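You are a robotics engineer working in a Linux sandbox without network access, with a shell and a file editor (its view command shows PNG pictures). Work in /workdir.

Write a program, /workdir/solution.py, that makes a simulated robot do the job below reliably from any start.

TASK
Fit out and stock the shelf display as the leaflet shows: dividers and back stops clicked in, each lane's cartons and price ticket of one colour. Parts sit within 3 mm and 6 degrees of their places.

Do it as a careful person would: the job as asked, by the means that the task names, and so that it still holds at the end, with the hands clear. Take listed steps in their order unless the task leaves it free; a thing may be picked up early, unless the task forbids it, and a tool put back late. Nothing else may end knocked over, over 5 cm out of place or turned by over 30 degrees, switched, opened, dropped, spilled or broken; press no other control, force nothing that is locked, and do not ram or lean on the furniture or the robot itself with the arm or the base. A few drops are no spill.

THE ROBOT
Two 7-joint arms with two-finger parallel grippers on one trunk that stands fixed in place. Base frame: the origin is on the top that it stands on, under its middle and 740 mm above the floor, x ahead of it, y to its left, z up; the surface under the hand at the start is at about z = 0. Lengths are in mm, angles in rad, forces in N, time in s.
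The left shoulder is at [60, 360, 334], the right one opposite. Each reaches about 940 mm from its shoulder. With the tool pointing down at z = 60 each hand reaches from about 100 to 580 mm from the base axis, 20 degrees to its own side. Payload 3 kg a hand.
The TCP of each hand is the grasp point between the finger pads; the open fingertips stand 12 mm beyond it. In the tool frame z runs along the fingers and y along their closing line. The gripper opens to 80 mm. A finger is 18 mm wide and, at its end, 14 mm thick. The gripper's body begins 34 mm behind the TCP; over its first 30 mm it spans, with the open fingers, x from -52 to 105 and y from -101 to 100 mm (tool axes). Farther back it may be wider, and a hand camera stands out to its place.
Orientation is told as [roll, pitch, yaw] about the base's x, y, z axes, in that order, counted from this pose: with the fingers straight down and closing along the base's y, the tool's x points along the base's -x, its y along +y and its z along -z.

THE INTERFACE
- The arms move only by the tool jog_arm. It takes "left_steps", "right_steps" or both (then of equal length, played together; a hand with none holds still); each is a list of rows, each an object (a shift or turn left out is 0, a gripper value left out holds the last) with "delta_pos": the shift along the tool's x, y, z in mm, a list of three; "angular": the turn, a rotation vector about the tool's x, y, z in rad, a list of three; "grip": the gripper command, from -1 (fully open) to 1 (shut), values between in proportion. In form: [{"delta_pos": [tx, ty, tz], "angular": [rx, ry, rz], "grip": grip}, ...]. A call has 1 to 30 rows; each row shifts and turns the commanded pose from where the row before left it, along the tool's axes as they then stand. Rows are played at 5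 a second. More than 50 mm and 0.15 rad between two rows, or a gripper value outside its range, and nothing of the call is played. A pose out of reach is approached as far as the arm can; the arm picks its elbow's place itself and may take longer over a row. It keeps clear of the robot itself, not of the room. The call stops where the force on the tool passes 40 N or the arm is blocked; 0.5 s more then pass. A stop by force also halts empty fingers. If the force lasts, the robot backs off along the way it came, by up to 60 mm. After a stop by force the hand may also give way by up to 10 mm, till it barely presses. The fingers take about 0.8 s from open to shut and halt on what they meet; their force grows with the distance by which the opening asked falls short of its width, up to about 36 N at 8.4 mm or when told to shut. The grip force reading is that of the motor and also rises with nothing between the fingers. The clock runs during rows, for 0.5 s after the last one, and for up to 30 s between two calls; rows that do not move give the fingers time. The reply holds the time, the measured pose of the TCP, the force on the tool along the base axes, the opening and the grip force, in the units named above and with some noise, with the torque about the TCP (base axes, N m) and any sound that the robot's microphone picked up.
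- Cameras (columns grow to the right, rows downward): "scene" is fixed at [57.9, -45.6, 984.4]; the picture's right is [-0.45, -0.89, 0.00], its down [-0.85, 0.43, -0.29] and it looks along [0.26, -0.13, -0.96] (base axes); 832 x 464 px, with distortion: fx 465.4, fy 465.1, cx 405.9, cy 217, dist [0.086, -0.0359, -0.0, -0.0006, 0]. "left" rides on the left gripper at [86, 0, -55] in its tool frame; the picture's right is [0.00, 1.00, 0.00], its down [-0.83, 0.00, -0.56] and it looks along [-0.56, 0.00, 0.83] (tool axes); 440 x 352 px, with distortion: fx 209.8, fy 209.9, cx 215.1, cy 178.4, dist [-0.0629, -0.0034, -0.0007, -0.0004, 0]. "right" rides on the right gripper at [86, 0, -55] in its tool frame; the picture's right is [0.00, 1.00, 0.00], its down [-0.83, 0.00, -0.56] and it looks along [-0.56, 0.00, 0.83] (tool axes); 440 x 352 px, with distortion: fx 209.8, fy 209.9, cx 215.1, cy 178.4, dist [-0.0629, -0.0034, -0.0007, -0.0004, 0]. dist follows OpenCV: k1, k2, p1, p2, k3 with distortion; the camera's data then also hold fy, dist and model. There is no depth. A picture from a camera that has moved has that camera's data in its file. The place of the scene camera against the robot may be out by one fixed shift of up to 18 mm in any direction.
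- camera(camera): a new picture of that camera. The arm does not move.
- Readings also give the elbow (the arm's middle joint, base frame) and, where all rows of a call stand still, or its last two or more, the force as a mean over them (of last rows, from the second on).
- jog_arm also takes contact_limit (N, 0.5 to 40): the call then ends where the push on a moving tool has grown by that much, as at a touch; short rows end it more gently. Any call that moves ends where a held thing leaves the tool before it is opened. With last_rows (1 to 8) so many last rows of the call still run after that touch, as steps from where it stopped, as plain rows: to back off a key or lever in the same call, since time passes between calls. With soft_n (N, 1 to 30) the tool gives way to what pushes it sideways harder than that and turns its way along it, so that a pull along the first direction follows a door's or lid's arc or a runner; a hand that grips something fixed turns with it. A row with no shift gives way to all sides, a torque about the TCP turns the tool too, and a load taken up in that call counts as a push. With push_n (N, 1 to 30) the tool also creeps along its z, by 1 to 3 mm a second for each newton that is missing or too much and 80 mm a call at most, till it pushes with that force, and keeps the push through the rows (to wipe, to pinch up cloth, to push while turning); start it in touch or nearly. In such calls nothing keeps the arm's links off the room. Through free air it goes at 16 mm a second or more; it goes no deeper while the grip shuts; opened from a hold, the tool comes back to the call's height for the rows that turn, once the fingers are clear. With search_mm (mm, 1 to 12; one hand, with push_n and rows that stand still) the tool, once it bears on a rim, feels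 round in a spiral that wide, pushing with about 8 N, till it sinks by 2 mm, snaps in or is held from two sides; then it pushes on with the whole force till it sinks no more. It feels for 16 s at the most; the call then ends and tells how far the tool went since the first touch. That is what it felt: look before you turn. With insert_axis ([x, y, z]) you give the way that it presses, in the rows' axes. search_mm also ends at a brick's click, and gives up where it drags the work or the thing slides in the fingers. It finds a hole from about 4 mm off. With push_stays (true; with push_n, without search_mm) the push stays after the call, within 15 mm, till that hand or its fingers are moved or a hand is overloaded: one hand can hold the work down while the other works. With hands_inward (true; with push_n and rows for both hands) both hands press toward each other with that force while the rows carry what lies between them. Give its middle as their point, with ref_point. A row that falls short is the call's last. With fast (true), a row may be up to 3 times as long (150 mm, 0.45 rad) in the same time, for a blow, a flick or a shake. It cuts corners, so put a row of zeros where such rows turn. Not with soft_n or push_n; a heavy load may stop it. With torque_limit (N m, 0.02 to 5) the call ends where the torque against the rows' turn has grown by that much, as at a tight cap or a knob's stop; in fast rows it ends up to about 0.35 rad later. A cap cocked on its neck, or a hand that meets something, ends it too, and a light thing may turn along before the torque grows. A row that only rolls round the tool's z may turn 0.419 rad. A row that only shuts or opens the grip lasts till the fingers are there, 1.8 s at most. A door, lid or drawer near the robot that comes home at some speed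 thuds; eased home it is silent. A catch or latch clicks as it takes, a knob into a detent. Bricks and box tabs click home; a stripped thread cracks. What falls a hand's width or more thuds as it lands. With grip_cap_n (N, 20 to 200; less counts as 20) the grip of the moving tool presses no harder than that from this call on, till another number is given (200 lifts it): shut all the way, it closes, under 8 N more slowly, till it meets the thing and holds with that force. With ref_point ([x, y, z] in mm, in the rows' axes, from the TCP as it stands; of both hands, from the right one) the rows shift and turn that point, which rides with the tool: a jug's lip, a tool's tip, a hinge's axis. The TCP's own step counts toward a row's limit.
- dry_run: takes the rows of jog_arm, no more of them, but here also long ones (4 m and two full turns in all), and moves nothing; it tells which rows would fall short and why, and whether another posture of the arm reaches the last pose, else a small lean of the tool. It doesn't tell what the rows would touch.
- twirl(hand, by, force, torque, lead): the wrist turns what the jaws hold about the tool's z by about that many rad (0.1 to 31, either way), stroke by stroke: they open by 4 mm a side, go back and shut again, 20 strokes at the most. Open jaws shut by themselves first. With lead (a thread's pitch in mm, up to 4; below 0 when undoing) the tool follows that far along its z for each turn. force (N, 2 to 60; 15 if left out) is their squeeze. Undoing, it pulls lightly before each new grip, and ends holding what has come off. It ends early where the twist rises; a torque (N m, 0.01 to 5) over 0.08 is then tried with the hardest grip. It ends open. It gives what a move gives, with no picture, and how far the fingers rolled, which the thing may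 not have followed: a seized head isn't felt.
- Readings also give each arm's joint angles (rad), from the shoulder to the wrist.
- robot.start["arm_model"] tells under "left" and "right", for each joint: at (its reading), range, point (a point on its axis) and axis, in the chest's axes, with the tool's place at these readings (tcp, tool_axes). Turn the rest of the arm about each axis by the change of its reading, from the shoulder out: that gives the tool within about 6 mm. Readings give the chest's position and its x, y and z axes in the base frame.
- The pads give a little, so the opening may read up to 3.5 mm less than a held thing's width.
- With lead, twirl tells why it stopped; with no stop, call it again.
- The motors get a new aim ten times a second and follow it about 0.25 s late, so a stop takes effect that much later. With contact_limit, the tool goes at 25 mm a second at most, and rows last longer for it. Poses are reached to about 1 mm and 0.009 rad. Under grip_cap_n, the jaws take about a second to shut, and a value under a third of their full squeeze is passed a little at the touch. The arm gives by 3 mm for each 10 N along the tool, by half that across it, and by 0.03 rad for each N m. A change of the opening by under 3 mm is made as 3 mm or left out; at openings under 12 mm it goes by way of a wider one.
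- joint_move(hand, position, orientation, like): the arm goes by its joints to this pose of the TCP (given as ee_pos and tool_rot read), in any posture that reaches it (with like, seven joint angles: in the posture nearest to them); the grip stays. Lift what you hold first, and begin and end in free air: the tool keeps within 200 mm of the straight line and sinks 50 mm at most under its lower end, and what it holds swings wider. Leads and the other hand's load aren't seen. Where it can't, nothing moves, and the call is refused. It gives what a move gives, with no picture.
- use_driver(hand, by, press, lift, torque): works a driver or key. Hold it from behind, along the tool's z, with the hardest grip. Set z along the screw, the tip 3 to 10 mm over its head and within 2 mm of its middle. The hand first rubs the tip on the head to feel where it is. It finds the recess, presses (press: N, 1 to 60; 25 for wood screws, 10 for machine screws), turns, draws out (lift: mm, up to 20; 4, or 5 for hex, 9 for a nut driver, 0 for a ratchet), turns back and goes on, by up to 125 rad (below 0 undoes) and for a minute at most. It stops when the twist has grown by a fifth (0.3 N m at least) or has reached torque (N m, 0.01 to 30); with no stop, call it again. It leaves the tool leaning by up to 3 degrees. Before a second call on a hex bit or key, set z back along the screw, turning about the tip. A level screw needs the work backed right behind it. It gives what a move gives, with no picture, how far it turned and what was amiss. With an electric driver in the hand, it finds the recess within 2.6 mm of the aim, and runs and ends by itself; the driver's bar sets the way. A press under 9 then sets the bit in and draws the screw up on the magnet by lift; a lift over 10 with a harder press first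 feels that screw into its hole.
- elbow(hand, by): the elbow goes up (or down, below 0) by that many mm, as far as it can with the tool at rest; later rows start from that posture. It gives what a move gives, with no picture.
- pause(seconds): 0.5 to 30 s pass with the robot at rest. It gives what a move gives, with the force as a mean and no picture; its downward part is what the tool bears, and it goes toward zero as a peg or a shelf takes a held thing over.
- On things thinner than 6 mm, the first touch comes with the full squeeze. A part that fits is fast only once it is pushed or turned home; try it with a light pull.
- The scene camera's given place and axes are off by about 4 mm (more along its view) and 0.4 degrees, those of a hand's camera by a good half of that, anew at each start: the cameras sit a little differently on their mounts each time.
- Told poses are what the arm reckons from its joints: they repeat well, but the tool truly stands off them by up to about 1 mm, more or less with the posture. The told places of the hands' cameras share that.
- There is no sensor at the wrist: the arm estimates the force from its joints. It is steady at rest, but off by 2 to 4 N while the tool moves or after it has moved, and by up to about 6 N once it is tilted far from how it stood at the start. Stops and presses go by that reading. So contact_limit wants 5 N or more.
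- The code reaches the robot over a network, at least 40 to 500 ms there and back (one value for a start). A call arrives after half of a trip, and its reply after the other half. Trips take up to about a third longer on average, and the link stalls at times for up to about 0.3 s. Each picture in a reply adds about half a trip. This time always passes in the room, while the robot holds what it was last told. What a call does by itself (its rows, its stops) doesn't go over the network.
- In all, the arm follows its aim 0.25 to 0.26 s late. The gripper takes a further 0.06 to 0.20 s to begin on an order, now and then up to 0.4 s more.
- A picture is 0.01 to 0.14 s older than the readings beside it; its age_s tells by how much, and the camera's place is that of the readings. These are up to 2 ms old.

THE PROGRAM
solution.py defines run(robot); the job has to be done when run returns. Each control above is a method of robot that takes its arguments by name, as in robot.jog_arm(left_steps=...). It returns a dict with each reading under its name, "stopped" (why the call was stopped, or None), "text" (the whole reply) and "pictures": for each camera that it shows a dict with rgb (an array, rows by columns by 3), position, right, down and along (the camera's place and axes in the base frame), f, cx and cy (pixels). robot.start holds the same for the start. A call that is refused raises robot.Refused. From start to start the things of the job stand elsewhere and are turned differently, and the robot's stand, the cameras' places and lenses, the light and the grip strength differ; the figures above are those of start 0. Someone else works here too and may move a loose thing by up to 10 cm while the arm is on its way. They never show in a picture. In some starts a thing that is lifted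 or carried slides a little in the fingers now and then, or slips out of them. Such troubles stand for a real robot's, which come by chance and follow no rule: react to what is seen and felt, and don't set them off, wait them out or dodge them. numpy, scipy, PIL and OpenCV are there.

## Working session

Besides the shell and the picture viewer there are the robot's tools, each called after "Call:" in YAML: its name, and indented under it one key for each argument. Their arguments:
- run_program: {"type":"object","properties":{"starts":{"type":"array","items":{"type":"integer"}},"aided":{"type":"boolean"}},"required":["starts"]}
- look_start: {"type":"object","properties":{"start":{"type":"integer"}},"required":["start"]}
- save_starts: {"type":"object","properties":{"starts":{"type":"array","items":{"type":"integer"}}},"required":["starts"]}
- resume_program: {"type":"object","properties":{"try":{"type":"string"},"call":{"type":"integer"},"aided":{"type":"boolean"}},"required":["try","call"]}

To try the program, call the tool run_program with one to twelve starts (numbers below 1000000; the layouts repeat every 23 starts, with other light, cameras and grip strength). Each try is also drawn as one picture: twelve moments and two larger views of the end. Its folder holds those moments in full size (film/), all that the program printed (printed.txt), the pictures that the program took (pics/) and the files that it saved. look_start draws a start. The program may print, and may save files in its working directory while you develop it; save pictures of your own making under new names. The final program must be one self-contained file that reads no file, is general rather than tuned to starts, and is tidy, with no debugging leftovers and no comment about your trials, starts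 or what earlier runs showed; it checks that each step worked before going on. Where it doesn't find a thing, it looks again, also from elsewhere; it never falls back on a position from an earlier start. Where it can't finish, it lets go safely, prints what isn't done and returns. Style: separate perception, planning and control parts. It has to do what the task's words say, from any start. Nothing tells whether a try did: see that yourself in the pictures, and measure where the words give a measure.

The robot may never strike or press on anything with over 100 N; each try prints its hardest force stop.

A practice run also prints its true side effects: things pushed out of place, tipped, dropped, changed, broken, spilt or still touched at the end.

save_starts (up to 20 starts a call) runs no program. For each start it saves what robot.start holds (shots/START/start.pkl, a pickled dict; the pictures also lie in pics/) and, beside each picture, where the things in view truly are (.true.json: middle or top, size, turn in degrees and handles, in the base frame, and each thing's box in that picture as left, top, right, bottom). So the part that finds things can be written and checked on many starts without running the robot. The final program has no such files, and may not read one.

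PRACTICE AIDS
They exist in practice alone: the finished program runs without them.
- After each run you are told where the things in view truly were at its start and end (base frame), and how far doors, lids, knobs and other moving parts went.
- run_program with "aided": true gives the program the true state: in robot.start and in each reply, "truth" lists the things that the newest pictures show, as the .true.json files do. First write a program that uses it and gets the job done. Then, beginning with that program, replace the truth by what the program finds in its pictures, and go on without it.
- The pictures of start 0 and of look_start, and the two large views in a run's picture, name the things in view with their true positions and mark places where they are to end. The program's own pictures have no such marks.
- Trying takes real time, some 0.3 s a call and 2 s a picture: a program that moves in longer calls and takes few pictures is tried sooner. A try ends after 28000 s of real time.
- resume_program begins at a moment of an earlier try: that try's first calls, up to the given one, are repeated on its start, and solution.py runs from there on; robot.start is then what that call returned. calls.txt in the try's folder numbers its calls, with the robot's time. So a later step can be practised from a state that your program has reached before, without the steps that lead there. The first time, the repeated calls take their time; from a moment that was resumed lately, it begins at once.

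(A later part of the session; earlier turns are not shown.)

```bash
cd /workdir; for d in 0 1 3 4 7; do grep -h -B30 'CHANGED.*unseated' runs/022_start$d/trace.txt | grep -E 'locate6F|unseated| base' | python3 -c "
import sys,re
L=[l for l in sys.stdin]; out=0; seen=set()
for l in L:
    if 'unseated' in l and out<4:
        n=l.split()[0]; name=re.search(r'CHANGED (.*?) \[',l)[1]; xy=[float(x) for x in re.search(r'\[(.*?)\]',l)[1].split()[:2]]
        c=[k for k in L if k.split()[0]==n and 'locate6F '+name in k]
        if c:
            k=min(c,key=lambda k:sum(abs(float(a)-b) for a,b in zip(re.search(r'\[(.*?)\]',k)[1].split(),xy)))
            print($d,re.sub(r'\s+',' ',k)[:150]); out+=1
"; done
```

```text
0  712 1302.2 locate6F green carton [ 189.9 -174.8] [ 1.8 -10.3 7. -0.3 -0.6 0. ] m0.69 n146 t1.0 v2 | true [ 2.1 -10.2 -7. ] dyaw 0 tilt 0/1 
0  983 1758.4 locate6F green ticket [183.7 -89.1] [-2.2 -1.2 -1.2 -3. 4.8 -2.5] m0.56 n125 t0.5 v3 | true [1.2 1.6 1.3] dyaw 2 tilt 0/6 
1  653 1218.8 locate6F fence [416.9 -91.2] [ 0.6 -5.1 -1. 1.7 -0.9 0.2] m0.64 n191 t0.0 v3 | true [-0.1 -1.1 1.1] dyaw -0 tilt 180/2 
1  653 1218.8 locate6F fence [285. -87.2] [-4. 1.6 1.9 2.3 6.3 0.5] m0.81 n58 t0.0 v3 | true [ 1.9 -0.6 -1.7] dyaw -1 tilt 0/7 
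1  653 1218.8 locate6F orange carton [ 350.2 -113.7] [-3.4 1.3 0.9 1.1 -0.5 -0.8] m0.54 n268 t0.9 v3 | true [ 0. 0.4 -0.8] dyaw 0 tilt 0/1 
1  845 1592.3 locate6F blue carton [ 415.5 -153.5] [-1.9 -3.6 2.4 -2.1 1.8 0.2] m0.58 n290 t1.0 v3 | true [-1.2 -1.6 -2.3] dyaw -0 tilt 0/3 
3  400 710.1 locate6F divider [293.5 -29.9] [ 2.9 -0. 1.3 -0.6 -0. 0.1] m0.80 n391 t0.0 v3 | true [-0.3 -0.3 -1.3] dyaw -0 tilt 0/1 
3  400 710.1 locate6F fence [240.9 -79.1] [ 4.4 -4.2 0.6 -5.7 -2. -0.2] m0.61 n179 t0.0 v3 | true [ 0.4 2.5 -0.5] dyaw 1 tilt 0/6 
3  859 1534.3 locate6F header [355.9 41. ] [ 0.5 1.9 -0.4 -1. 0. -0.2] m0.67 n372 t0.8 v3 | true [-0.4 -0.6 0.9] dyaw 0 tilt 2/1 
3  902 1613.8 locate6F fence [242. -77.2] [-0.9 0.8 -0.4 -0.6 -2.1 -5.7] m0.76 n31 t0.0 v3 | true [ 1.1 -1.3 0.4] dyaw 5 tilt 0/2 
4  619 1154.1 locate6F green carton [ 430.9 -367.7] [-2. -3.4 0.2 -0. 0.8 0.4] m0.58 n225 t1.0 v3 | true [-0.4 -3.9 -0.2] dyaw -1 tilt 0/1 
7  431 764.9 locate6F back stop [ 337.7 -206.2] [ 0.2 0.6 -2.9 -0.4 -0.7 -0.3] m0.67 n242 t1.0 v3 
7  464 826.0 locate6F fence [239.9 -74.1] [-7.9 0.2 5.6 0.3 15.2 0.7] m0.73 n257 t0.0 v3 | true [0.2 0. 0. ] dyaw -1 tilt 15/15 
7  975 1737.2 locate6F fence [ 236.8 -139.9] [-0.3 -4.3 0. -1.9 0.2 0.1] m0.79 n126 t0.0 v3 | true [-0.5 0.1 -0. ] dyaw 0 tilt 0/2 
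7  975 1737.2 locate6F fence [ 236.4 -205.9] [ 1.1 4.7 -1. 1.9 -2.2 0. ] m0.92 n83 t0.0 v3 | true [-0.5 0.3 1.1] dyaw 0 tilt 0/3 
```

```bash
cd /workdir; sed -n 62,225p src/e_finding.py
```

```text
                if k is None:
                    weight *= pads / sum(other.hand == view.hand for other in views)
                else:
                    slope[:, 12 + 3 * k:15 + 3 * k] = traces.sensitivity(marks[k][1][:3, 3]) @ FLAT_MOVES.T
                    weight *= 40 / (weight.sum() + 80)
                square, pull = square + slope.T @ (slope * weight[:, None]), pull + slope.T @ (weight * offset)
        change += np.linalg.solve(square, pull)
    return {hand: mount(hand) for hand in HANDS}


def best_places(views, inside, around, yaws, z, count=1):
    """The best poses of a flat grey shape; it and the wood round it are given as boxes."""
    maps = from_above(views, "grey", z)
    vote = (np.nansum(2 * maps - 1, 0) / np.maximum(np.isfinite(maps).sum(0), 1)).astype(np.float32)
    cells = np.arange(-60, 61) * MAP_STEP
    cells = grid_of(cells, cells, [0.0]).reshape(len(cells), len(cells), 3)
    scores = []
    for yaw in yaws:
        shape, whole = (boxes.at(flat_pose(0, 0, yaw)).distance(cells).min(-1) <= 0 for boxes in (inside, around))
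        rim = whole & ~shape
        scores.append(cv2.filter2D(vote, -1, shape / shape.sum() - rim / rim.sum(), borderType=cv2.BORDER_CONSTANT))
    scores, found = np.array(scores), []
    for _ in range(count):
        k, i, j = np.unravel_index(scores.argmax(), scores.shape)
        found.append(flat_pose(*MAP_POINTS[i, j, :2], yaws[k]))
        scores[:, max(i - 25, 0):i + 25, max(j - 25, 0):j + 25] = -9
    return found


def find_base(views):
    plate = BASE_BOXES[:1]
    rough = best_places(views, plate, plate.grown(14), np.arange(36) * np.pi / 36, PLATE, 2)
    views = sorted(views, key=lambda view: -view.shows(apply(rough[0], BASE_EDGES.point)).sum())[:5]
    fits = [fit(BASE_EDGES[::4], BASE_BOXES, guess @ turn, views, (8, 8, 0.06))
            for guess in rough for turn in (np.eye(4), HALF_TURN)]
    best = max(fits, key=lambda found: found.match)
    return best.pose if best.match > 0.25 else None


def find_leaflet(views):
    """The leaflet's pose, and the lanes' colours from left to right as its view from above shows them."""
    rough = best_places(views, Boxes.spanning((-210, 210, 0, 24, -1, 1)), Boxes.spanning((-240, 240, -20, 24, -1, 1)),
                        np.linspace(-0.4, 0.4, 21) - np.pi / 2, 0.0, 3)
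    left, right, low, high = LEAFLET_PLAN
    lanes = np.array([grid_of(np.linspace(-5, 5, 4) + (left + right) / 2 + 0.35 * PITCH * lane,
                              low + np.linspace(0.25, 0.55, 6) * (high - low), [0.0]) for lane in (-1, 0, 1)])
    for guess in rough:
        where = fit(LEAFLET_EDGES, Boxes(), guess, views, (14, 14, 0.04)).pose
        points = apply(where @ LEAFLET_SHEET, lanes)
        seen = np.array([view.shows(points) for view in views])
        shares = {colour: (np.array([view.share_at(colour, points) for view in views]) * seen).sum((0, 2))
                  / np.maximum(seen.sum((0, 2)), 1) for colour in LANE_COLOURS}
        for order in itertools.permutations(LANE_COLOURS):
            if min(shares[colour][lane] for lane, colour in enumerate(order)) > 0.25:
                return where, order
    return None, None


def silhouette(view, boxes):
    """The boxes' shape in the picture, with a margin, and the pixel at which it begins."""
    corners = boxes.corners()
    pixels = np.clip(view.pixels(corners).reshape(-1, 2), -150, 600)
    origin = np.floor(pixels.min(0)).astype(int) - 3
    shape = np.zeros(np.ceil(pixels.max(0) - origin + 4).astype(int)[::-1], np.float32)
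    for outline in corners:
        view.paint(shape, outline, 1.0, origin)
    return shape, origin


def rough_poses(view, kind, colour, rests, floor_at):
    """Rough poses at which the kind's silhouette fits the picture's patches of a colour."""
    vote, found, pad = view.votes(colour), [], 400
    _, _, stats, centres = cv2.connectedComponentsWithStats((vote > 0.2).astype(np.uint8))
    vote = np.pad(vote, pad)
    for (_, _, width, height, area), centre in zip(stats[1:], centres[1:]):
        trials, reach = [], min(int(max(width, height) / 2) + 2, 90)
        for rest in rests if area > 40 else ():
            middle = apply(rest, kind.middle)[2]
            floor = floor_at(view.at_height(centre, middle))
            if floor is None:
                continue
            x, y, _ = view.at_height(centre, floor + middle)
            for yaw in np.arange(0, 2 * np.pi / len(kind.likenesses), min(0.262, 8 / kind.size[:2].max())):
                shape, origin = silhouette(view, kind.boxes.at(flat_pose(x, y, yaw, floor) @ rest))
                if area < 0.3 * shape.sum():
                    continue
                rim = 0.7 * (cv2.dilate(shape, np.ones((7, 7), np.uint8)) - shape)
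                (left, top), (right, bottom) = origin + pad - reach, origin + pad + reach + shape.shape[::-1]
                score = cv2.matchTemplate(vote[top:bottom, left:right], shape - rim, cv2.TM_CCORR)
                _, best, _, shift = cv2.minMaxLoc(score / (shape.sum() + rim.sum()))
                spot = view.at_height(centre + shift - reach, floor + middle)
                trials.append((best, flat_pose(*spot[:2], yaw, floor) @ rest))
        found += distinct([trial for trial in trials if trial[0] > 0.4], kind, 12, 0.5)[:3]
    return found


def distinct(rated, kind, distance, angle):
    """The best of the rated poses, leaving out those near a better one."""
    kept = []
    for score, where in sorted(rated, key=lambda entry: -entry[0]):
        if all(np.any(np.array(misplacement(kind, where, other)) > (distance, angle)) for _, other in kept):
            kept.append((score, where))
    return kept


def misplacement(kind, a, b):
    """Distance between the middles of two poses of a part, and the least angle between them."""
    cosine = max((np.trace(a[:3, :3].T @ (b @ like)[:3, :3]) - 1) / 2 for like in kind.likenesses)
    return np.linalg.norm(apply(a, kind.middle) - apply(b, kind.middle)), np.arccos(np.clip(cosine, -1, 1))


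def agreement(views, kind, colour, where, others):
    """How well the pictures' colours bear out a part at a pose: from -1 to 1."""
    points, areas = apply(where, kind.skin[0]), kind.skin[1] @ where[:3, :3].T
    total = weight = 0.0
    for view in views:
        rays = view.eye - points
        sizes = (areas * rays).sum(1) / np.linalg.norm(rays, axis=1) ** 3
        seen = sizes > 0
        seen[seen] = view.shows(points[seen], others + kind.boxes.at(where))
        if seen.any():
            votes = sampled(view.votes(colour), view.pixels(points[seen]))
            total, weight = total + votes @ sizes[seen], weight + np.maximum(np.abs(votes), 0.4) @ sizes[seen]
    return total / max(weight, 1e-3)


def find_loose(views, kind, colour, rests, floor_at, others):
    """Scores and poses of the parts of one kind and colour that the pictures show, the surest first."""
    rough = [entry for view in views for entry in rough_poses(view, kind, colour, rests, floor_at)]
    rated = []
    for _, guess in distinct(rough, kind, 9, 0.3)[:24]:
        if agreement(views, kind, colour, guess, others) > 0.2:
            found = fit(kind.edges[colour], kind.boxes, guess, views, (8, 8, 8 / kind.size[:2].max()), others=others)
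            rated.append((found.match * agreement(views, kind, colour, found.pose, others), found.pose))
    kept = []
    for score, where in sorted(rated, key=lambda entry: -entry[0]):
        if kind.boxes.at(where).gap(Boxes.joined(kind.boxes.at(other) for _, other in kept)) > -2:
            kept.append((score, where))
    return kept


def holder_model(holder):
    edges = Edges.joined(kind.edges[kind.colours[0]].at(where) for kind, where in holder.poses() if kind is not TICKET)
    return edges, Boxes.joined([holder.boxes()] + [kind.boxes.at(where) for kind, where in holder.poses()
                                                   if kind is not FENCE])


def find_holder(holder, guesses, views):
    fits = [fit(*holder_model(holder), guess, views, (6, 6, 0.06)) for guess in guesses]
    best = max(fits, key=lambda found: found.match, default=None)
    return best.pose if best and best.match > 0.3 else None


def ticket_colours(views, poses, others):
    """The colours of the tickets at these poses; there is one of each."""
    face = grid_of(np.linspace(-22, 22, 12), [-1.5, 1.5], np.linspace(12, 30, 7))
    shares = []
    for where in poses:
        points = apply(where, face)
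        seen = [view.shows(points, others + TICKET.boxes.at(where)) for view in views]
        shares.append({colour: sum((view.share_at(colour, points) * some).sum() for view, some in zip(views, seen))
                       for colour in LANE_COLOURS})
    return max(itertools.permutations(LANE_COLOURS),
               key=lambda order: sum(np.sqrt(share[colour]) for share, colour in zip(shares, order)))
```

```bash
cd /workdir; cp -r src /tmp/src_022; python3 - <<'E'
def sub(f,a,b,n=1):
    s=open(f).read(); assert s.count(a)>=1,(f,a); open(f,'w').write(s.replace(a,b) if n==0 else s.replace(a,b,n))
f='src/c_edges.py'
sub(f,'''# Cues say how the inside of an edge differs from its outside, as weights on log R, G, B.
CUE = {"dark": (-0.33, -0.34, -0.33), "light": (0.33, 0.34, 0.33), "grey": (-1.0, 0.0, 1.0), "white": (-0.3, 0.3, 0.9),
       "purple": (0.5, -1.5, 1.0), "blue": (-1.0, 0.0, 1.0), "green": (-1.0, 1.4, -0.4),
       "orange": (1.5, -1.0, -0.5), "yellow": (0.2, 0.8, -1.0)}''',
'''# Cues say how the inside of an edge differs from its outside, as weights on log R, G, B; the fourth number says
# how much an edge counts that differs in some other way.
CUE = {"dark": (-0.33, -0.34, -0.33, 0), "light": (0.33, 0.34, 0.33, 0), "grey": (-1.0, 0.0, 1.0, 0),
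       "white": (-0.3, 0.3, 0.9, 0), "shaded": (-0.3, 0.3, 0.9, 0.8), "purple": (0.5, -1.5, 1.0, 0),
       "blue": (-1.0, 0.0, 1.0, 0), "green": (-1.0, 1.4, -0.4, 0), "orange": (1.5, -1.0, -0.5, 0),
       "yellow": (0.2, 0.8, -1.0, 0)}''')
sub(f,'''edges.cue[:, None]).sum(-1)
        same_hue = crease & (np.abs(edges.cue.sum(1)) < 0.1)
        gate = np.clip(agrees / 0.14, 0.5 * same_hue[:, None], 1)''','''edges.cue[:, None, :3]).sum(-1)
        same_hue = crease & (np.abs(edges.cue[:, :3].sum(1)) < 0.1)
        gate = np.clip(agrees / 0.14, np.maximum(0.5 * same_hue, edges.cue[:, 3])[:, None], 1)''')
f='src/d_models.py'
sub(f,'''    """A fence is half clear and shows mostly by its top, whose ends therefore count for more."""
    ends = [Edges.line((x, -1.5, 38), (x, 1.5, 38), Z, x * X, colour, 0.5, True, 0.6) for x in (-22, 22)]
    return Edges.joined([Edges.prism([(-1.5, 0), (1.5, 0), (1.5, 38), (-1.5, 38)], 22, colour), *ends])''',
'''    """Only a fence's top is sure to look bright; its ends count for more, as they alone may show from above."""
    ends = [Edges.line((x, -1.5, 38), (x, 1.5, 38), Z, x * X, colour, 0.5, True, 0.6) for x in (-22, 22)]
    block = Edges.prism([(-1.5, 0), (1.5, 0), (1.5, 38), (-1.5, 38)], 22, colour)
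    block.cue[block.point[:, 2] < 37.9] = CUE["shaded"]
    return Edges.joined([block, *ends])''')
f='src/e_zwatch.py'
s=open(f).read()
a=s.index('    def locate_base'); b=s.index('    def locate_held')
s=s[:a]+'''    def locate_base(self, views, doubt):
        """The base's pose as these pictures give it, its height included; None if they show that it is not there."""
        place = self.place
        fixed = [part for part in place.parts if part.seat and part.kind.clicks]
        edges = Edges.joined([BASE_EDGES] + [part.edges.at(part.seat.pose) for part in fixed])
        body = Boxes.joined([BASE_BOXES] + [part.kind.boxes.at(part.seat.pose) for part in fixed])
        others = Boxes.joined(part.boxes() for part in place.parts if part not in fixed)
        near, far = (fit(edges, body, place.base, views, (by, by, by / 120, 0.8), LEVEL_MOVES, others) for by in (1.5, doubt))
        found = far if far.match > 1.15 * near.match else near
        if found.seen < 2 * ENOUGH_EDGES:
            return place.base
        if found.match < 0.3:
            return None
        place.move_base(found.pose)
        return found.pose

'''+s[b:]
open(f,'w').write(s)
E
cat > /tmp/a.py <<'E'
exec(open('dev/load.py').read())
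import re
res=[]
for d in map(int,sys.argv[1:]):
    R=Run((22,d)); E=[]
    cs=[int(l.split()[0]) for l in R.trace if re.match(r'\s*\d+\s+\S+\s+held',l)]
    ref=R.place(cs[3]).base
    for c in cs[2:]:
        W=R.place(c); tag=R.by[c]['tag']; v=R.view(c)
        if np.linalg.norm(v.tool[:2,3]-W.base[:2,3])>130: continue
        cand=[p for p in W.parts if p.name==tag and not p.seat]
        if not cand: continue
        tr=[t for t in v.truth if 'base' in t['name']]
        line=[l for l in R.trace if l.split() and l.split()[0]==str(c) and ' base ' in l]
        if not line: continue
        # blank the load roughly by the truth-free grasp
        st=max(k for k in R.st if k<=c); i=[i for i,l in enumerate(R.trace) if l.split() and l.split()[0]==str(st) and 'CARRY' in l]
        if not i: continue
        cl=R.trace[i[-1]]; tg=np.array(re.findall(r'\[(.*?)\]',cl)[1].split(),float); p=cand[0]
        if 'seat' not in cl: continue
        w=flat_pose(*tg[:2],np.radians(tg[3]),7)
        g=min(GRASPS[p.kind],key=lambda g:apart(w@g.tool,v.tool)[1]*300+np.linalg.norm((w@g.tool)[:2,3]-v.tool[:2,3])+g.cost)
        v=v.without(p.kind.boxes.at(v.tool@inverse(g.tool)).grown(3.0))
        W.move_base(ref)
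        r=Watch(W).locate_base([v],6.0)
        E.append((c,p.kind.name,None if r is None else D(inverse(ref)@r)[[0,1,2,5]]))
    ok=np.array([e[2] for e in E if e[2] is not None]); med=np.median(ok,0)
    print(d,len(E),'none',[e[0] for e in E if e[2] is None],'med',med,'sd',ok.std(0),[(e[0],e[1][:4],(e[2]-med).round(1).tolist()) for e in E if e[2] is not None and np.abs(e[2]-med)[:2].max()>1.6])
E
export OMP_NUM_THREADS=1; (python3 /tmp/a.py 0 1 2 3 > /tmp/o1 2>&1 & python3 /tmp/a.py 4 6 7 9 > /tmp/o2 2>&1; wait); cat /tmp/o1 /tmp/o2 | cut -c1-420
```

```text
0 47 none [] med [ 0.03  0.03 -0.16 -0.19] sd [0.35 0.28 0.3  0.06] []
1 43 none [] med [ 0.7  -0.27 -0.15 -0.29] sd [0.51 0.42 0.36 0.11] []
2 51 none [] med [-0.19 -0.74 -0.14 -0.28] sd [0.42 0.44 0.26 0.11] []
3 48 none [] med [-1.92  0.69 -0.12 -0.46] sd [0.84 0.78 0.27 0.34] [(75, 'divi', [1.9, -0.8, 0.7, 0.5]), (106, 'divi', [0.5, -2.0, -0.4, 0.5]), (140, 'divi', [0.8, -1.8, -0.3, 0.5])]
4 46 none [] med [-0.27  0.33 -0.24  0.03] sd [0.43 0.44 0.26 0.09] []
6 26 none [] med [-0.87 -0.9   0.27  0.2 ] sd [0.5  0.45 0.36 0.11] []
7 43 none [] med [ 0.   -0.49 -0.31 -0.03] sd [0.44 0.34 0.26 0.08] []
9 44 none [] med [-0.38 -0.42 -0.02  0.11] sd [0.5  0.51 0.25 0.08] [(305, 'back', [1.7, 0.6, 0.1, -0.1])]
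```

```bash
cd /workdir; export OMP_NUM_THREADS=1; (python3 dev/heldset.py 22 0 1 2 3 4 && cp /tmp/held.pkl /tmp/held_a.pkl; python3 dev/heldset.py 22 5 6 7 8 9 && cp /tmp/held.pkl /tmp/held_b.pkl) 2>&1 | tail -3
cat > /tmp/h.py <<'E'
exec(open('/workdir/dev/load.py').read())
TN={'divider':'divider','back stop':'stop','fence':'fence','carton':'carton','ticket':'ticket','header':'header'}
C=pickle.load(open(sys.argv[1],'rb')); Rs={}; rows=[]
_fit=fit; LAST=[]
def fit(*a,**k):
    r=_fit(*a,**k); LAST.append(r); return r
for run,kn,col,held,w,calls in C:
    R=Rs.setdefault(run,None) or Run(run); Rs[run]=R
    p=Part(KINDS[kn],col,np.eye(4))
    for c in calls:
        v=R.view(c); LAST.clear(); Watch(None).locate_held(p,held,v)
        still=LAST[0]; slid=max(LAST[1:],key=lambda f:f.match)
        T=[t for t in v.truth or [] if TN[kn] in t['name']]; m=apply(v.tool@held,p.kind.middle)
        t=min(T,key=lambda t:np.linalg.norm(t['centre']-m)) if T else None
        e=(v.tool[:3,:3].T@(t['centre']-m)).round(1) if t and np.linalg.norm(t['centre']-m)<20 else None
        rows.append((run[1],c,kn,w,still.match,slid.match,still.seen,D(inverse(v.tool)@still.pose@inverse(held)),D(inverse(v.tool)@slid.pose@inverse(held)),e,t and t['tilt']))
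pickle.dump(rows,open(sys.argv[1]+'.out','wb'))
E
(python3 /tmp/h.py /tmp/held_a.pkl & python3 /tmp/h.py /tmp/held_b.pkl; wait)
cat > /tmp/h2.py <<'E'
import pickle,numpy as np
np.set_printoptions(precision=1,suppress=True)
rows=sum((pickle.load(open(f'/tmp/held_{x}.pkl.out','rb')) for x in 'ab'),[])
for key in sorted({(r[2],r[3]) for r in rows}):
    S=[r for r in rows if (r[2],r[3])==key]
    print(key,len(S),'still',np.percentile([r[4] for r in S],[0,10,50]).round(2).tolist(),'lead',np.percentile([r[5]-r[4] for r in S],[50,90,100]).round(2).tolist(),'sd',np.std([r[7] for r in S],0).round(2).tolist())
for r in rows:
    if r[5]-r[4]>0.08 or (r[9] is not None and np.abs(r[9]).max()>2.5): print(*r[:4],'%.2f %.2f n%d'%r[4:7],r[8][[0,2,4]],'true',r[9],r[10])
E
python3 /tmp/h2.py
```

```text
('back stop', 4) 42 still [0.16, 0.24, 0.47] lead [0.01, 0.02, 0.07] sd [0.4, 0.08, 0.46, 0.12, 0.25, 0.09]
('carton', 34) 44 still [0.47, 0.59, 0.71] lead [-0.0, 0.04, 0.08] sd [0.25, 0.08, 0.24, 0.16, 0.31, 0.07]
('carton', 50) 86 still [0.37, 0.56, 0.64] lead [0.0, 0.04, 0.3] sd [0.22, 0.23, 0.21, 0.13, 0.28, 0.06]
('divider', 7) 80 still [0.53, 0.72, 0.83] lead [-0.0, 0.01, 0.03] sd [0.12, 0.08, 0.15, 0.1, 0.16, 0.09]
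('fence', 3) 40 still [0.53, 0.58, 0.7] lead [-0.0, 0.08, 0.13] sd [0.26, 0.15, 0.32, 0.09, 0.11, 0.06]
('fence', 44) 32 still [0.16, 0.43, 0.64] lead [0.02, 0.19, 0.54] sd [0.27, 0.16, 0.29, 0.08, 0.25, 0.06]
('header', 4) 16 still [0.78, 0.78, 0.83] lead [0.01, 0.03, 0.05] sd [0.1, 0.09, 0.08, 0.01, 0.06, 0.07]
('ticket', 48) 48 still [0.0, 0.37, 0.68] lead [0.0, 0.09, 0.18] sd [0.16, 0.1, 0.2, 0.06, 0.29, 0.04]
1 305 fence 44 0.64 0.83 n81 [ 0.2  1.4 -2.4] true [-0.   0.2  0.4] 1
1 308 fence 44 0.65 0.82 n81 [ 0.2  1.4 -2.3] true [-0.8  0.8  0.5] 2
1 750 ticket 48 0.73 0.83 n76 [-0.4  2.  -4.4] true None None
1 785 ticket 48 0.63 0.79 n48 [ 0.2  0.7 -3.5] true [-1.6  0.1  1.3] 0
1 788 ticket 48 0.58 0.76 n48 [ 0.2  0.8 -3.6] true [-1.3 -0.   0.2] 3
1 876 fence 44 0.41 0.51 n73 [ 0.4  1.1 -4. ] true [-1.3  0.7 -0.6] 2
1 879 fence 44 0.45 0.61 n73 [ 0.3  1.2 -4.7] true [-1.5  1.4  0.1] 5
2 348 fence 3 0.74 0.82 n81 [-8.7 15.1  0.2] true [0.2 0.9 0.7] 0
2 378 fence 44 0.48 0.56 n95 [-0.7  2.  -2.8] true [-0.6  0.7  0.3] 0
2 658 carton 50 0.37 0.67 n146 [-0.4  1.5 -4.3] true [-1.9 -0.6  0.6] 4
2 661 carton 50 0.37 0.63 n146 [-0.5  1.5 -4.1] true [-2.5 -0.1 -0.2] 1
2 883 ticket 48 0.00 0.09 n68 [0.  5.3 8.4] true [0.1 0.5 0.2] 1
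3 734 ticket 48 0.69 0.77 n49 [ 0.1  0.4 -2.4] true [ 0.2  0.5 -0.2] 1
4 517 carton 50 0.45 0.55 n142 [-0.   0.5 -2.1] true [-0.2  0.1  0.3] 2
4 700 ticket 48 0.66 0.76 n78 [-0.8  2.3 -4.5] true [-0.3 -0.7 -0.2] 0
5 362 fence 44 0.16 0.70 n76 [ 1.4  5.5 -1.6] true [0.9 0.5 5.9] 0
5 365 fence 44 0.21 0.75 n77 [ 2.   5.  -1.2] true [0.7 0.  6. ] 10
7 373 fence 3 0.63 0.76 n38 [0.9 1.6 0.5] true [-0.   0.2  1.3] 0
7 375 fence 3 0.58 0.69 n38 [1.1 1.7 0.6] true [-0.2  0.2  0.9] 1
7 519 fence 44 0.44 0.67 n98 [0.2 0.8 6. ] true [2.3 1.2 0.1] 9
8 724 carton 50 0.64 0.78 n66 [-0.6  0.4 -2.5] true [-2.7  0.  -1.6] 4
9 402 fence 3 0.59 0.70 n50 [-10.5  13.    5.9] true [ 0.2  1.  -0.2] 0
9 405 fence 3 0.62 0.71 n50 [-10.9  13.3   0.1] true [-0.2  0.1 -0.1] 6
9 574 carton 50 0.59 0.69 n150 [ 0.1  0.6 -1.4] true [0.1 0.4 0.5] 1
9 781 ticket 48 0.68 0.82 n76 [-1.2  3.2 -4.2] true [1.3 0.3 0.2] 8
```

```bash
cd /workdir; cat > /tmp/a.py <<'E'
exec(open('/workdir/dev/load.py').read())
C=sum((pickle.load(open(f'/tmp/held_{x}.pkl','rb')) for x in 'ab'),[])
ims=[]
for run,kn,col,held,w,calls in C:
    for d,c in ((4,700),(9,781),(1,305),(2,883)):
        if run[1]==d and c in calls:
            v=Run(run).view(c); p=Part(KINDS[kn],col,np.eye(4)); px=v.pixels(apply(v.tool@held,p.kind.middle))
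            ims.append(overlay(v,p,v.tool@held,sc=4,crop=(px[0]-68,px[0]+68,px[1]-42,px[1]+42),text=f'{d}/{c}'))
save(ims,2)
E
python3 /tmp/a.py
```

```text
(no output)
```

View /tmp/v.png

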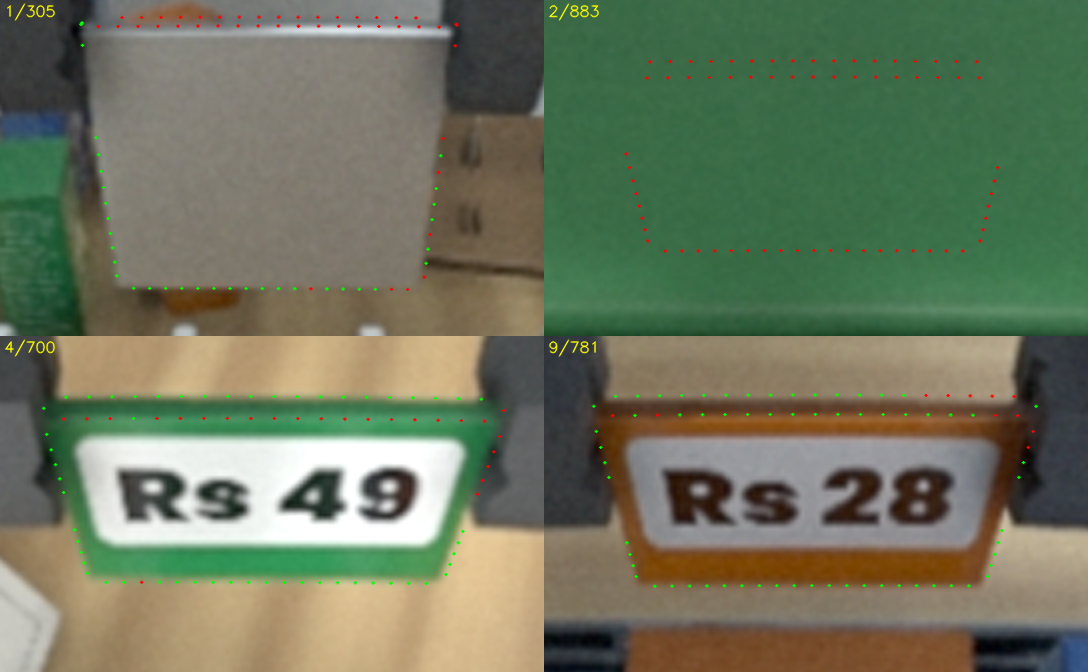

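```bash
cd /workdir; wc -l src/*.py; cat src/k_handler.py
```

```text
   212 src/a_geometry.py
   138 src/b_robot.py
   324 src/c_edges.py
   190 src/d_models.py
   225 src/e_finding.py
   159 src/e_workplace.py
   150 src/e_zwatch.py
   150 src/f_motion.py
   191 src/g_grasps.py
   227 src/g_routes.py
   130 src/g_tasks.py
    95 src/h_rig.py
   116 src/i_arms.py
   268 src/k_handler.py
   109 src/l_job.py
  2684 total


# =============================================================================
# CONTROL: taking, passing on and leaving parts
# =============================================================================

TOUCH = 8.0  # N
GENTLE_GRIP, FULL_GRIP = 20, 200


class Handler:
    """Handles the parts, looking before each step and checking after it."""

    def __init__(self, arms, watch):
        self.arms, self.watch, self.rig, self.place = arms, watch, arms.rig, arms.place
        self.way_down = {}
        self.alarms = 0

    def carry(self, carry):
        part, take = carry.source.part, carry.take
        self._grip(carry.source, take, functools.partial(self._locate, part))
        held = squared(inverse(self.rig.tool(take.hand)) @ part.pose, take.grasp)
        self.arms.hold = Hold(part, take.hand, held, take.grasp, carry.target)
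        self.place.parts.remove(part)
        self._lift()
        if carry.handover:
            self._pass_on(carry.handover, carry.leave)
        self.leave(carry.target, carry.leave)

    def drag(self, carry, poses):
        """Slides the base through the poses."""
        def locate(views, doubt):
            return self._locate_base(views[-1], doubt) @ carry.source.on_base

        hand, start = carry.take.hand, poses[0]
        self._grip(carry.source, carry.take, locate)
        grip = inverse(start) @ self.rig.aim[hand]
        self.rig.jog(hand, *[where @ grip for where in poses[1:]], step=3)
        self.rig.jog(hand, rest=3, soft_n=3)
        self.place.move_base(self.rig.tool(hand) @ inverse(grip))
        self.rig.set_fingers(hand, carry.leave.opening)
        self.way_down[hand] = carry.leave.tools
        self.withdraw()
        self._locate_base(self.arms.look(hand), 8.0)

    def leave(self, station, access):
        """Puts the held part down, or into its socket or clip."""
        hold, hand = self.arms.hold, access.hand
        hold.tries += 1
        self._arrive(access)
        where = self._look_to_leave(station, 6.0)
        if np.any(np.array(apart(where @ inverse(hold.pose), access.tools[-1])) > (3.0, 0.04)):
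            raise Setback(f"the {hold.part.name} needs another way down")
        tools = moved_along(access.tools, where @ inverse(hold.pose))
        upper, lower = cut_at_hover(tools, hand_boxes(hold.grasp.width) + hold.boxes(), self.place.things(), 6.5)
        self._come_down(hand, upper)
        where = self._look_to_leave(station, 2.5)
        tools = moved_along(upper[-1:] + lower, where @ inverse(hold.pose))
        if not self._insert(tools, station):
            hold.part.mishaps[hand, hold.grasp] += 1
            raise Setback(f"the {hold.part.name} did not go home")
        self.rig.set_fingers(hand, access.opening)
        self.arms.hold = None
        self.place.note(hold.part, shifted(where, (station.where[2, 3] - where[2, 3]) * Z), station.seat)
        self.withdraw(upper[-1][2, 3])
        self._check_left(hold.part, self.arms.look(hand))
        self.withdraw()
        self.alarms = 0

    def let_go(self):
        """Lowers the held part till it touches something, and lets go of it."""
        hold, start = self.arms.hold, self.rig.aim[self.arms.hold.hand]
        self.way_down[hold.hand] = [start]
        self.rig.jog(hold.hand, shifted(start, -self.arms.load().corners()[..., 2].min() * Z), step=5, contact_limit=TOUCH)
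        self.rig.set_fingers(hold.hand, hold.grasp.width + 2 * TAKING_PLAY)
        self._drop_hold("had to be let go")

    def withdraw(self, height=np.inf):
        """Takes each hand back up the way it came, at first straight up; it stays below `height` if that is given."""
        for hand, tools in list(self.way_down.items()):
            here = self.rig.aim[hand]
            above = [tool for tool in tools[::-1] if here[2, 3] + 2 < tool[2, 3] <= height + 0.1]
            if above:
                first = shifted(here, min(above[0][2, 3] - here[2, 3], 25) * Z)
                self.rig.jog(hand, first, step=5, contact_limit=25)
                self.rig.jog(hand, *above)
            if height == np.inf:
                del self.way_down[hand]

    def check_hold(self):
        """Notes it if the held part has slipped out."""
        hold = self.arms.hold
        if hold and not self._is_gripping(hold.hand, hold.grasp):
            self._drop_hold("slipped out of the fingers")

    def _drop_hold(self, why):
        hold, self.arms.hold = self.arms.hold, None
        hold.part.pose = self.rig.tool(hold.hand) @ hold.pose
        self.place.lose(hold.part)
        raise Setback(f"the {hold.part.name} {why}", hold.part.middle())

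    def _is_gripping(self, hand, grasp):
        return max(grasp.width - 4.0, 1.0) < self.rig.opening(hand) < grasp.width + 2.5

    def _arrive(self, access):
        hand = access.hand
        self.arms.park(other_hand(hand))
        effort = np.linalg.norm((access.joints - self.rig.joints(hand)) * JOINT_SWEEP, axis=1) / 4000
        self.arms.go(hand, access.joints[np.argmin(access.costs + effort)])

    def _come_down(self, hand, tools):
        self.way_down[hand] = tools
        if not self.rig.jog(hand, *tools[1:], step=5, contact_limit=1.5 * TOUCH):
            raise Setback(f"the {hand} hand was stopped on its way down", self.rig.tool(hand)[:3, 3])

    def _lower(self, hand, tools):
        """Follows the poses in short stages that make up for the arm's lag; tells whether nothing was touched."""
        return all(self.rig.jog(hand, self.rig.corrected(hand, tool), step=4, contact_limit=TOUCH)
                   for tool in spaced(tools, 14))

    def _locate(self, part, views, doubt):
        """A part's pose by all these pictures, if the newest still shows it there."""
        if self.watch.locate(part, views[-1:], doubt).is_below(0.28):
            raise Setback(f"the {part.name} is not seen where it was", part.middle())
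        part.pose = self.watch.locate(part, views, doubt).pose
        return part.pose

    def _locate_base(self, view, doubt):
        where = self.watch.locate_base([view], doubt)
        if where is None:
            raise Setback("the base is not seen where it was", self.place.base[:3, 3])
        return where

    def _check_surroundings(self, view, where):
        """Asks for a new look if something near the work has moved, but not over and over for the same step."""
        spots = self.watch.surprises(view, where[:3, 3]) if self.alarms < 2 else []
        if spots:
            self.alarms += 1
            raise Setback("something has moved", spots[0])

    def _grip(self, station, access, locate):
        """Goes down to a thing, locating it on the way, and shuts the fingers on it."""
        hand, part = access.hand, station.part
        self.rig.set_fingers(hand, access.opening, grip_cap_n=GENTLE_GRIP if part.kind in (CARTON, TICKET) else FULL_GRIP)
        part.mishaps[hand, access.grasp] += 1
        self._arrive(access)
        views = [self.arms.look(hand)]
        goal = locate(views, 5.0) @ access.grasp.tool
        self._check_surroundings(views[0], station.where)
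        if np.any(np.array(apart(goal, access.tools[-1])) > (4.0, 0.08)):
            raise Setback(f"the {part.name} needs another grasp")
        upper, lower = cut_at_hover(moved_along(access.tools, goal), hand_boxes(access.opening), self.place.things(), 8.5)
        self._come_down(hand, upper)
        views.append(self.arms.look(hand))
        goal = locate(views, 3.0) @ access.grasp.tool
        self._check_surroundings(views[1], station.where)
        self._lower(hand, moved_along(upper[-1:] + lower, goal))
        reached = apart(self.rig.tool(hand), goal)[0] < 3.5
        if reached:
            self.rig.set_fingers(hand, 0)
        if not (reached and self._is_gripping(hand, access.grasp)):
            self.rig.set_fingers(hand, access.opening)
            raise Setback(f"the fingers missed the {part.name}", part.middle())
        part.mishaps[hand, access.grasp] -= 1

    def _lift(self):
        hold = self.arms.hold
        free = self.rig.jog(hold.hand, shifted(self.rig.aim[hold.hand], 12 * Z), step=3, contact_limit=2 * TOUCH)
        self.check_hold()
        if not free:
            self.rig.set_fingers(hold.hand, hold.grasp.width + 2 * TAKING_PLAY)
            self.arms.hold = None
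            self.place.note(hold.part, hold.part.pose)
            hold.part.mishaps[hold.hand, hold.grasp] += 1
            raise Setback(f"the {hold.part.name} does not come free", hold.part.middle())
        self.withdraw()
        self.check_hold()

    def _pass_on(self, handover, access):
        hold, grasp = self.arms.hold, access.grasp
        giver, taker = hold.hand, access.hand
        self.arms.go(giver, handover.giver)
        self.check_hold()
        hold.pose = self.watch.locate_held(hold.part, hold.pose, self.rig.look(giver))
        if handover_room(hold.true_grasp(), grasp) < 3:
            raise Setback(f"the {hold.part.name} cannot be passed on as it is held")
        self.rig.set_fingers(taker, grasp.width + 14, grip_cap_n=GENTLE_GRIP)
        self.arms.go(taker, handover.taker)
        stand_off = self.rig.aim[taker]
        where = self.rig.tool(giver) @ hold.pose
        for back in (STAND_OFF, 28):
            self.rig.jog(taker, backed(where @ grasp.tool, back), step=4, contact_limit=TOUCH)
            giving = hand_boxes(hold.grasp.width).at(self.rig.tool(giver))
            where = self.watch.locate_offered(hold.part, where, self.rig.look(taker), giving)
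        reached = self._lower(taker, [backed(where @ grasp.tool, back) for back in (28, 0)])
        if reached:
            self.rig.set_fingers(taker, 0, grip_cap_n=GENTLE_GRIP if hold.part.kind in (CARTON, TICKET) else FULL_GRIP)
        if not (reached and self._is_gripping(taker, grasp)):
            self.rig.set_fingers(taker, grasp.width + 14)
            self.rig.jog(taker, stand_off, step=5)
            hold.part.mishaps[giver, hold.grasp] += 1
            raise Setback(f"the {taker} hand missed the {hold.part.name}")
        self.rig.set_fingers(giver, hold.grasp.width + 14)
        self.arms.hold = Hold(hold.part, taker, squared(inverse(self.rig.tool(taker)) @ where, grasp), grasp, hold.target)
        self.rig.jog(giver, backed(self.rig.aim[giver], STAND_OFF), step=5, contact_limit=2 * TOUCH)
        self.check_hold()

    def _look_to_leave(self, station, doubt):
        """Where a picture shows the held part's place; how the part is held is measured anew."""
        hold = self.arms.hold
        self.check_hold()
        view = self.rig.look(hold.hand)
        hold.pose = self.watch.locate_held(hold.part, hold.pose, view)
        view = view.without(self.arms.load().grown(1.0))
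        where = station.where if station.on_base is None else self._locate_base(view, doubt) @ station.on_base
        self._check_surroundings(view, where)
        return where

    def _insert(self, tools, station):
        """Lowers the held part along the tool poses and presses it home; tells whether it got there."""
        hand, goal, snaps = self.arms.hold.hand, tools[-1], self.rig.snaps
        clicks = bool(station.seat) and station.part.kind.clicks

        def height():
            return self.rig.tool(hand)[2, 3] - goal[2, 3]

        def is_home():
            return self.rig.snaps > snaps if clicks else height() < 1.3

        over = [shifted(goal, (station.rim + lift) * Z) for lift in (4.5, 1.5)]
        if self._lower(hand, [tool for tool in tools if tool[2, 3] > over[0][2, 3]] + over):
            self.rig.jog(hand, self.rig.corrected(hand, shifted(goal, -2 * Z)), step=2, contact_limit=TOUCH)
        for force in ((10, 18, 28) if clicks else (8, 10)) if station.rim else ():
            if not is_home() and height() < station.rim + 1.5:
                search = {"search_mm": 3} if height() > station.rim - 2.5 else {}
                self.rig.jog(hand, rest=10, push_n=force, insert_axis=(-goal[2, :3]).tolist(), **search)
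        self.check_hold()
        return is_home() or height() < (0.7 if clicks else 1.3 if station.rim else 3.0)

    def _check_left(self, part, view):
        """Makes sure that a part has stayed where it was put."""
        found = self.watch.locate(part, [view], 3.5)
        if found.is_below(0.25) or differ(part.kind, part.pose, found.pose, 2.6, 0.09):
            raise Setback(f"the {part.name} is not seen to stand as it was put", part.middle())


def squared(held, grasp):
    """A part's pose in the tool's frame once the pads have turned it square and centred it."""
    k = np.abs(held[1, :3]).argmax()
    sine = np.cross(held[:3, k] * np.sign(held[1, k]), Y)
    held = pose(turn=rot_of(unit(sine) * np.arcsin(np.linalg.norm(sine)))) @ held
    return shifted(held, -apply(held, grasp.tool[:3, 3])[1] * Y)


def moved_along(tools, goal):
    """The tool poses, all shifted and turned on the spot as the last one is to reach the goal."""
    shift, turn = goal[:3, 3] - tools[-1][:3, 3], goal[:3, :3] @ tools[-1][:3, :3].T
    return [pose(tool[:3, 3] + shift, turn @ tool[:3, :3]) for tool in tools]


def cut_at_hover(tools, body, things, room):
    """A way down in two parts, cut where the body first comes within `room` of the things."""
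    for k, ends in enumerate(zip(tools, tools[1:]), 1):
        chain = spaced(ends, 3)
        for hover, tool in zip(chain, chain[1:]):
            if body.at(tool).gap(things) < room:
                return tools[:k] + [hover], tools[k:]
    return tools, tools[-1:]
```

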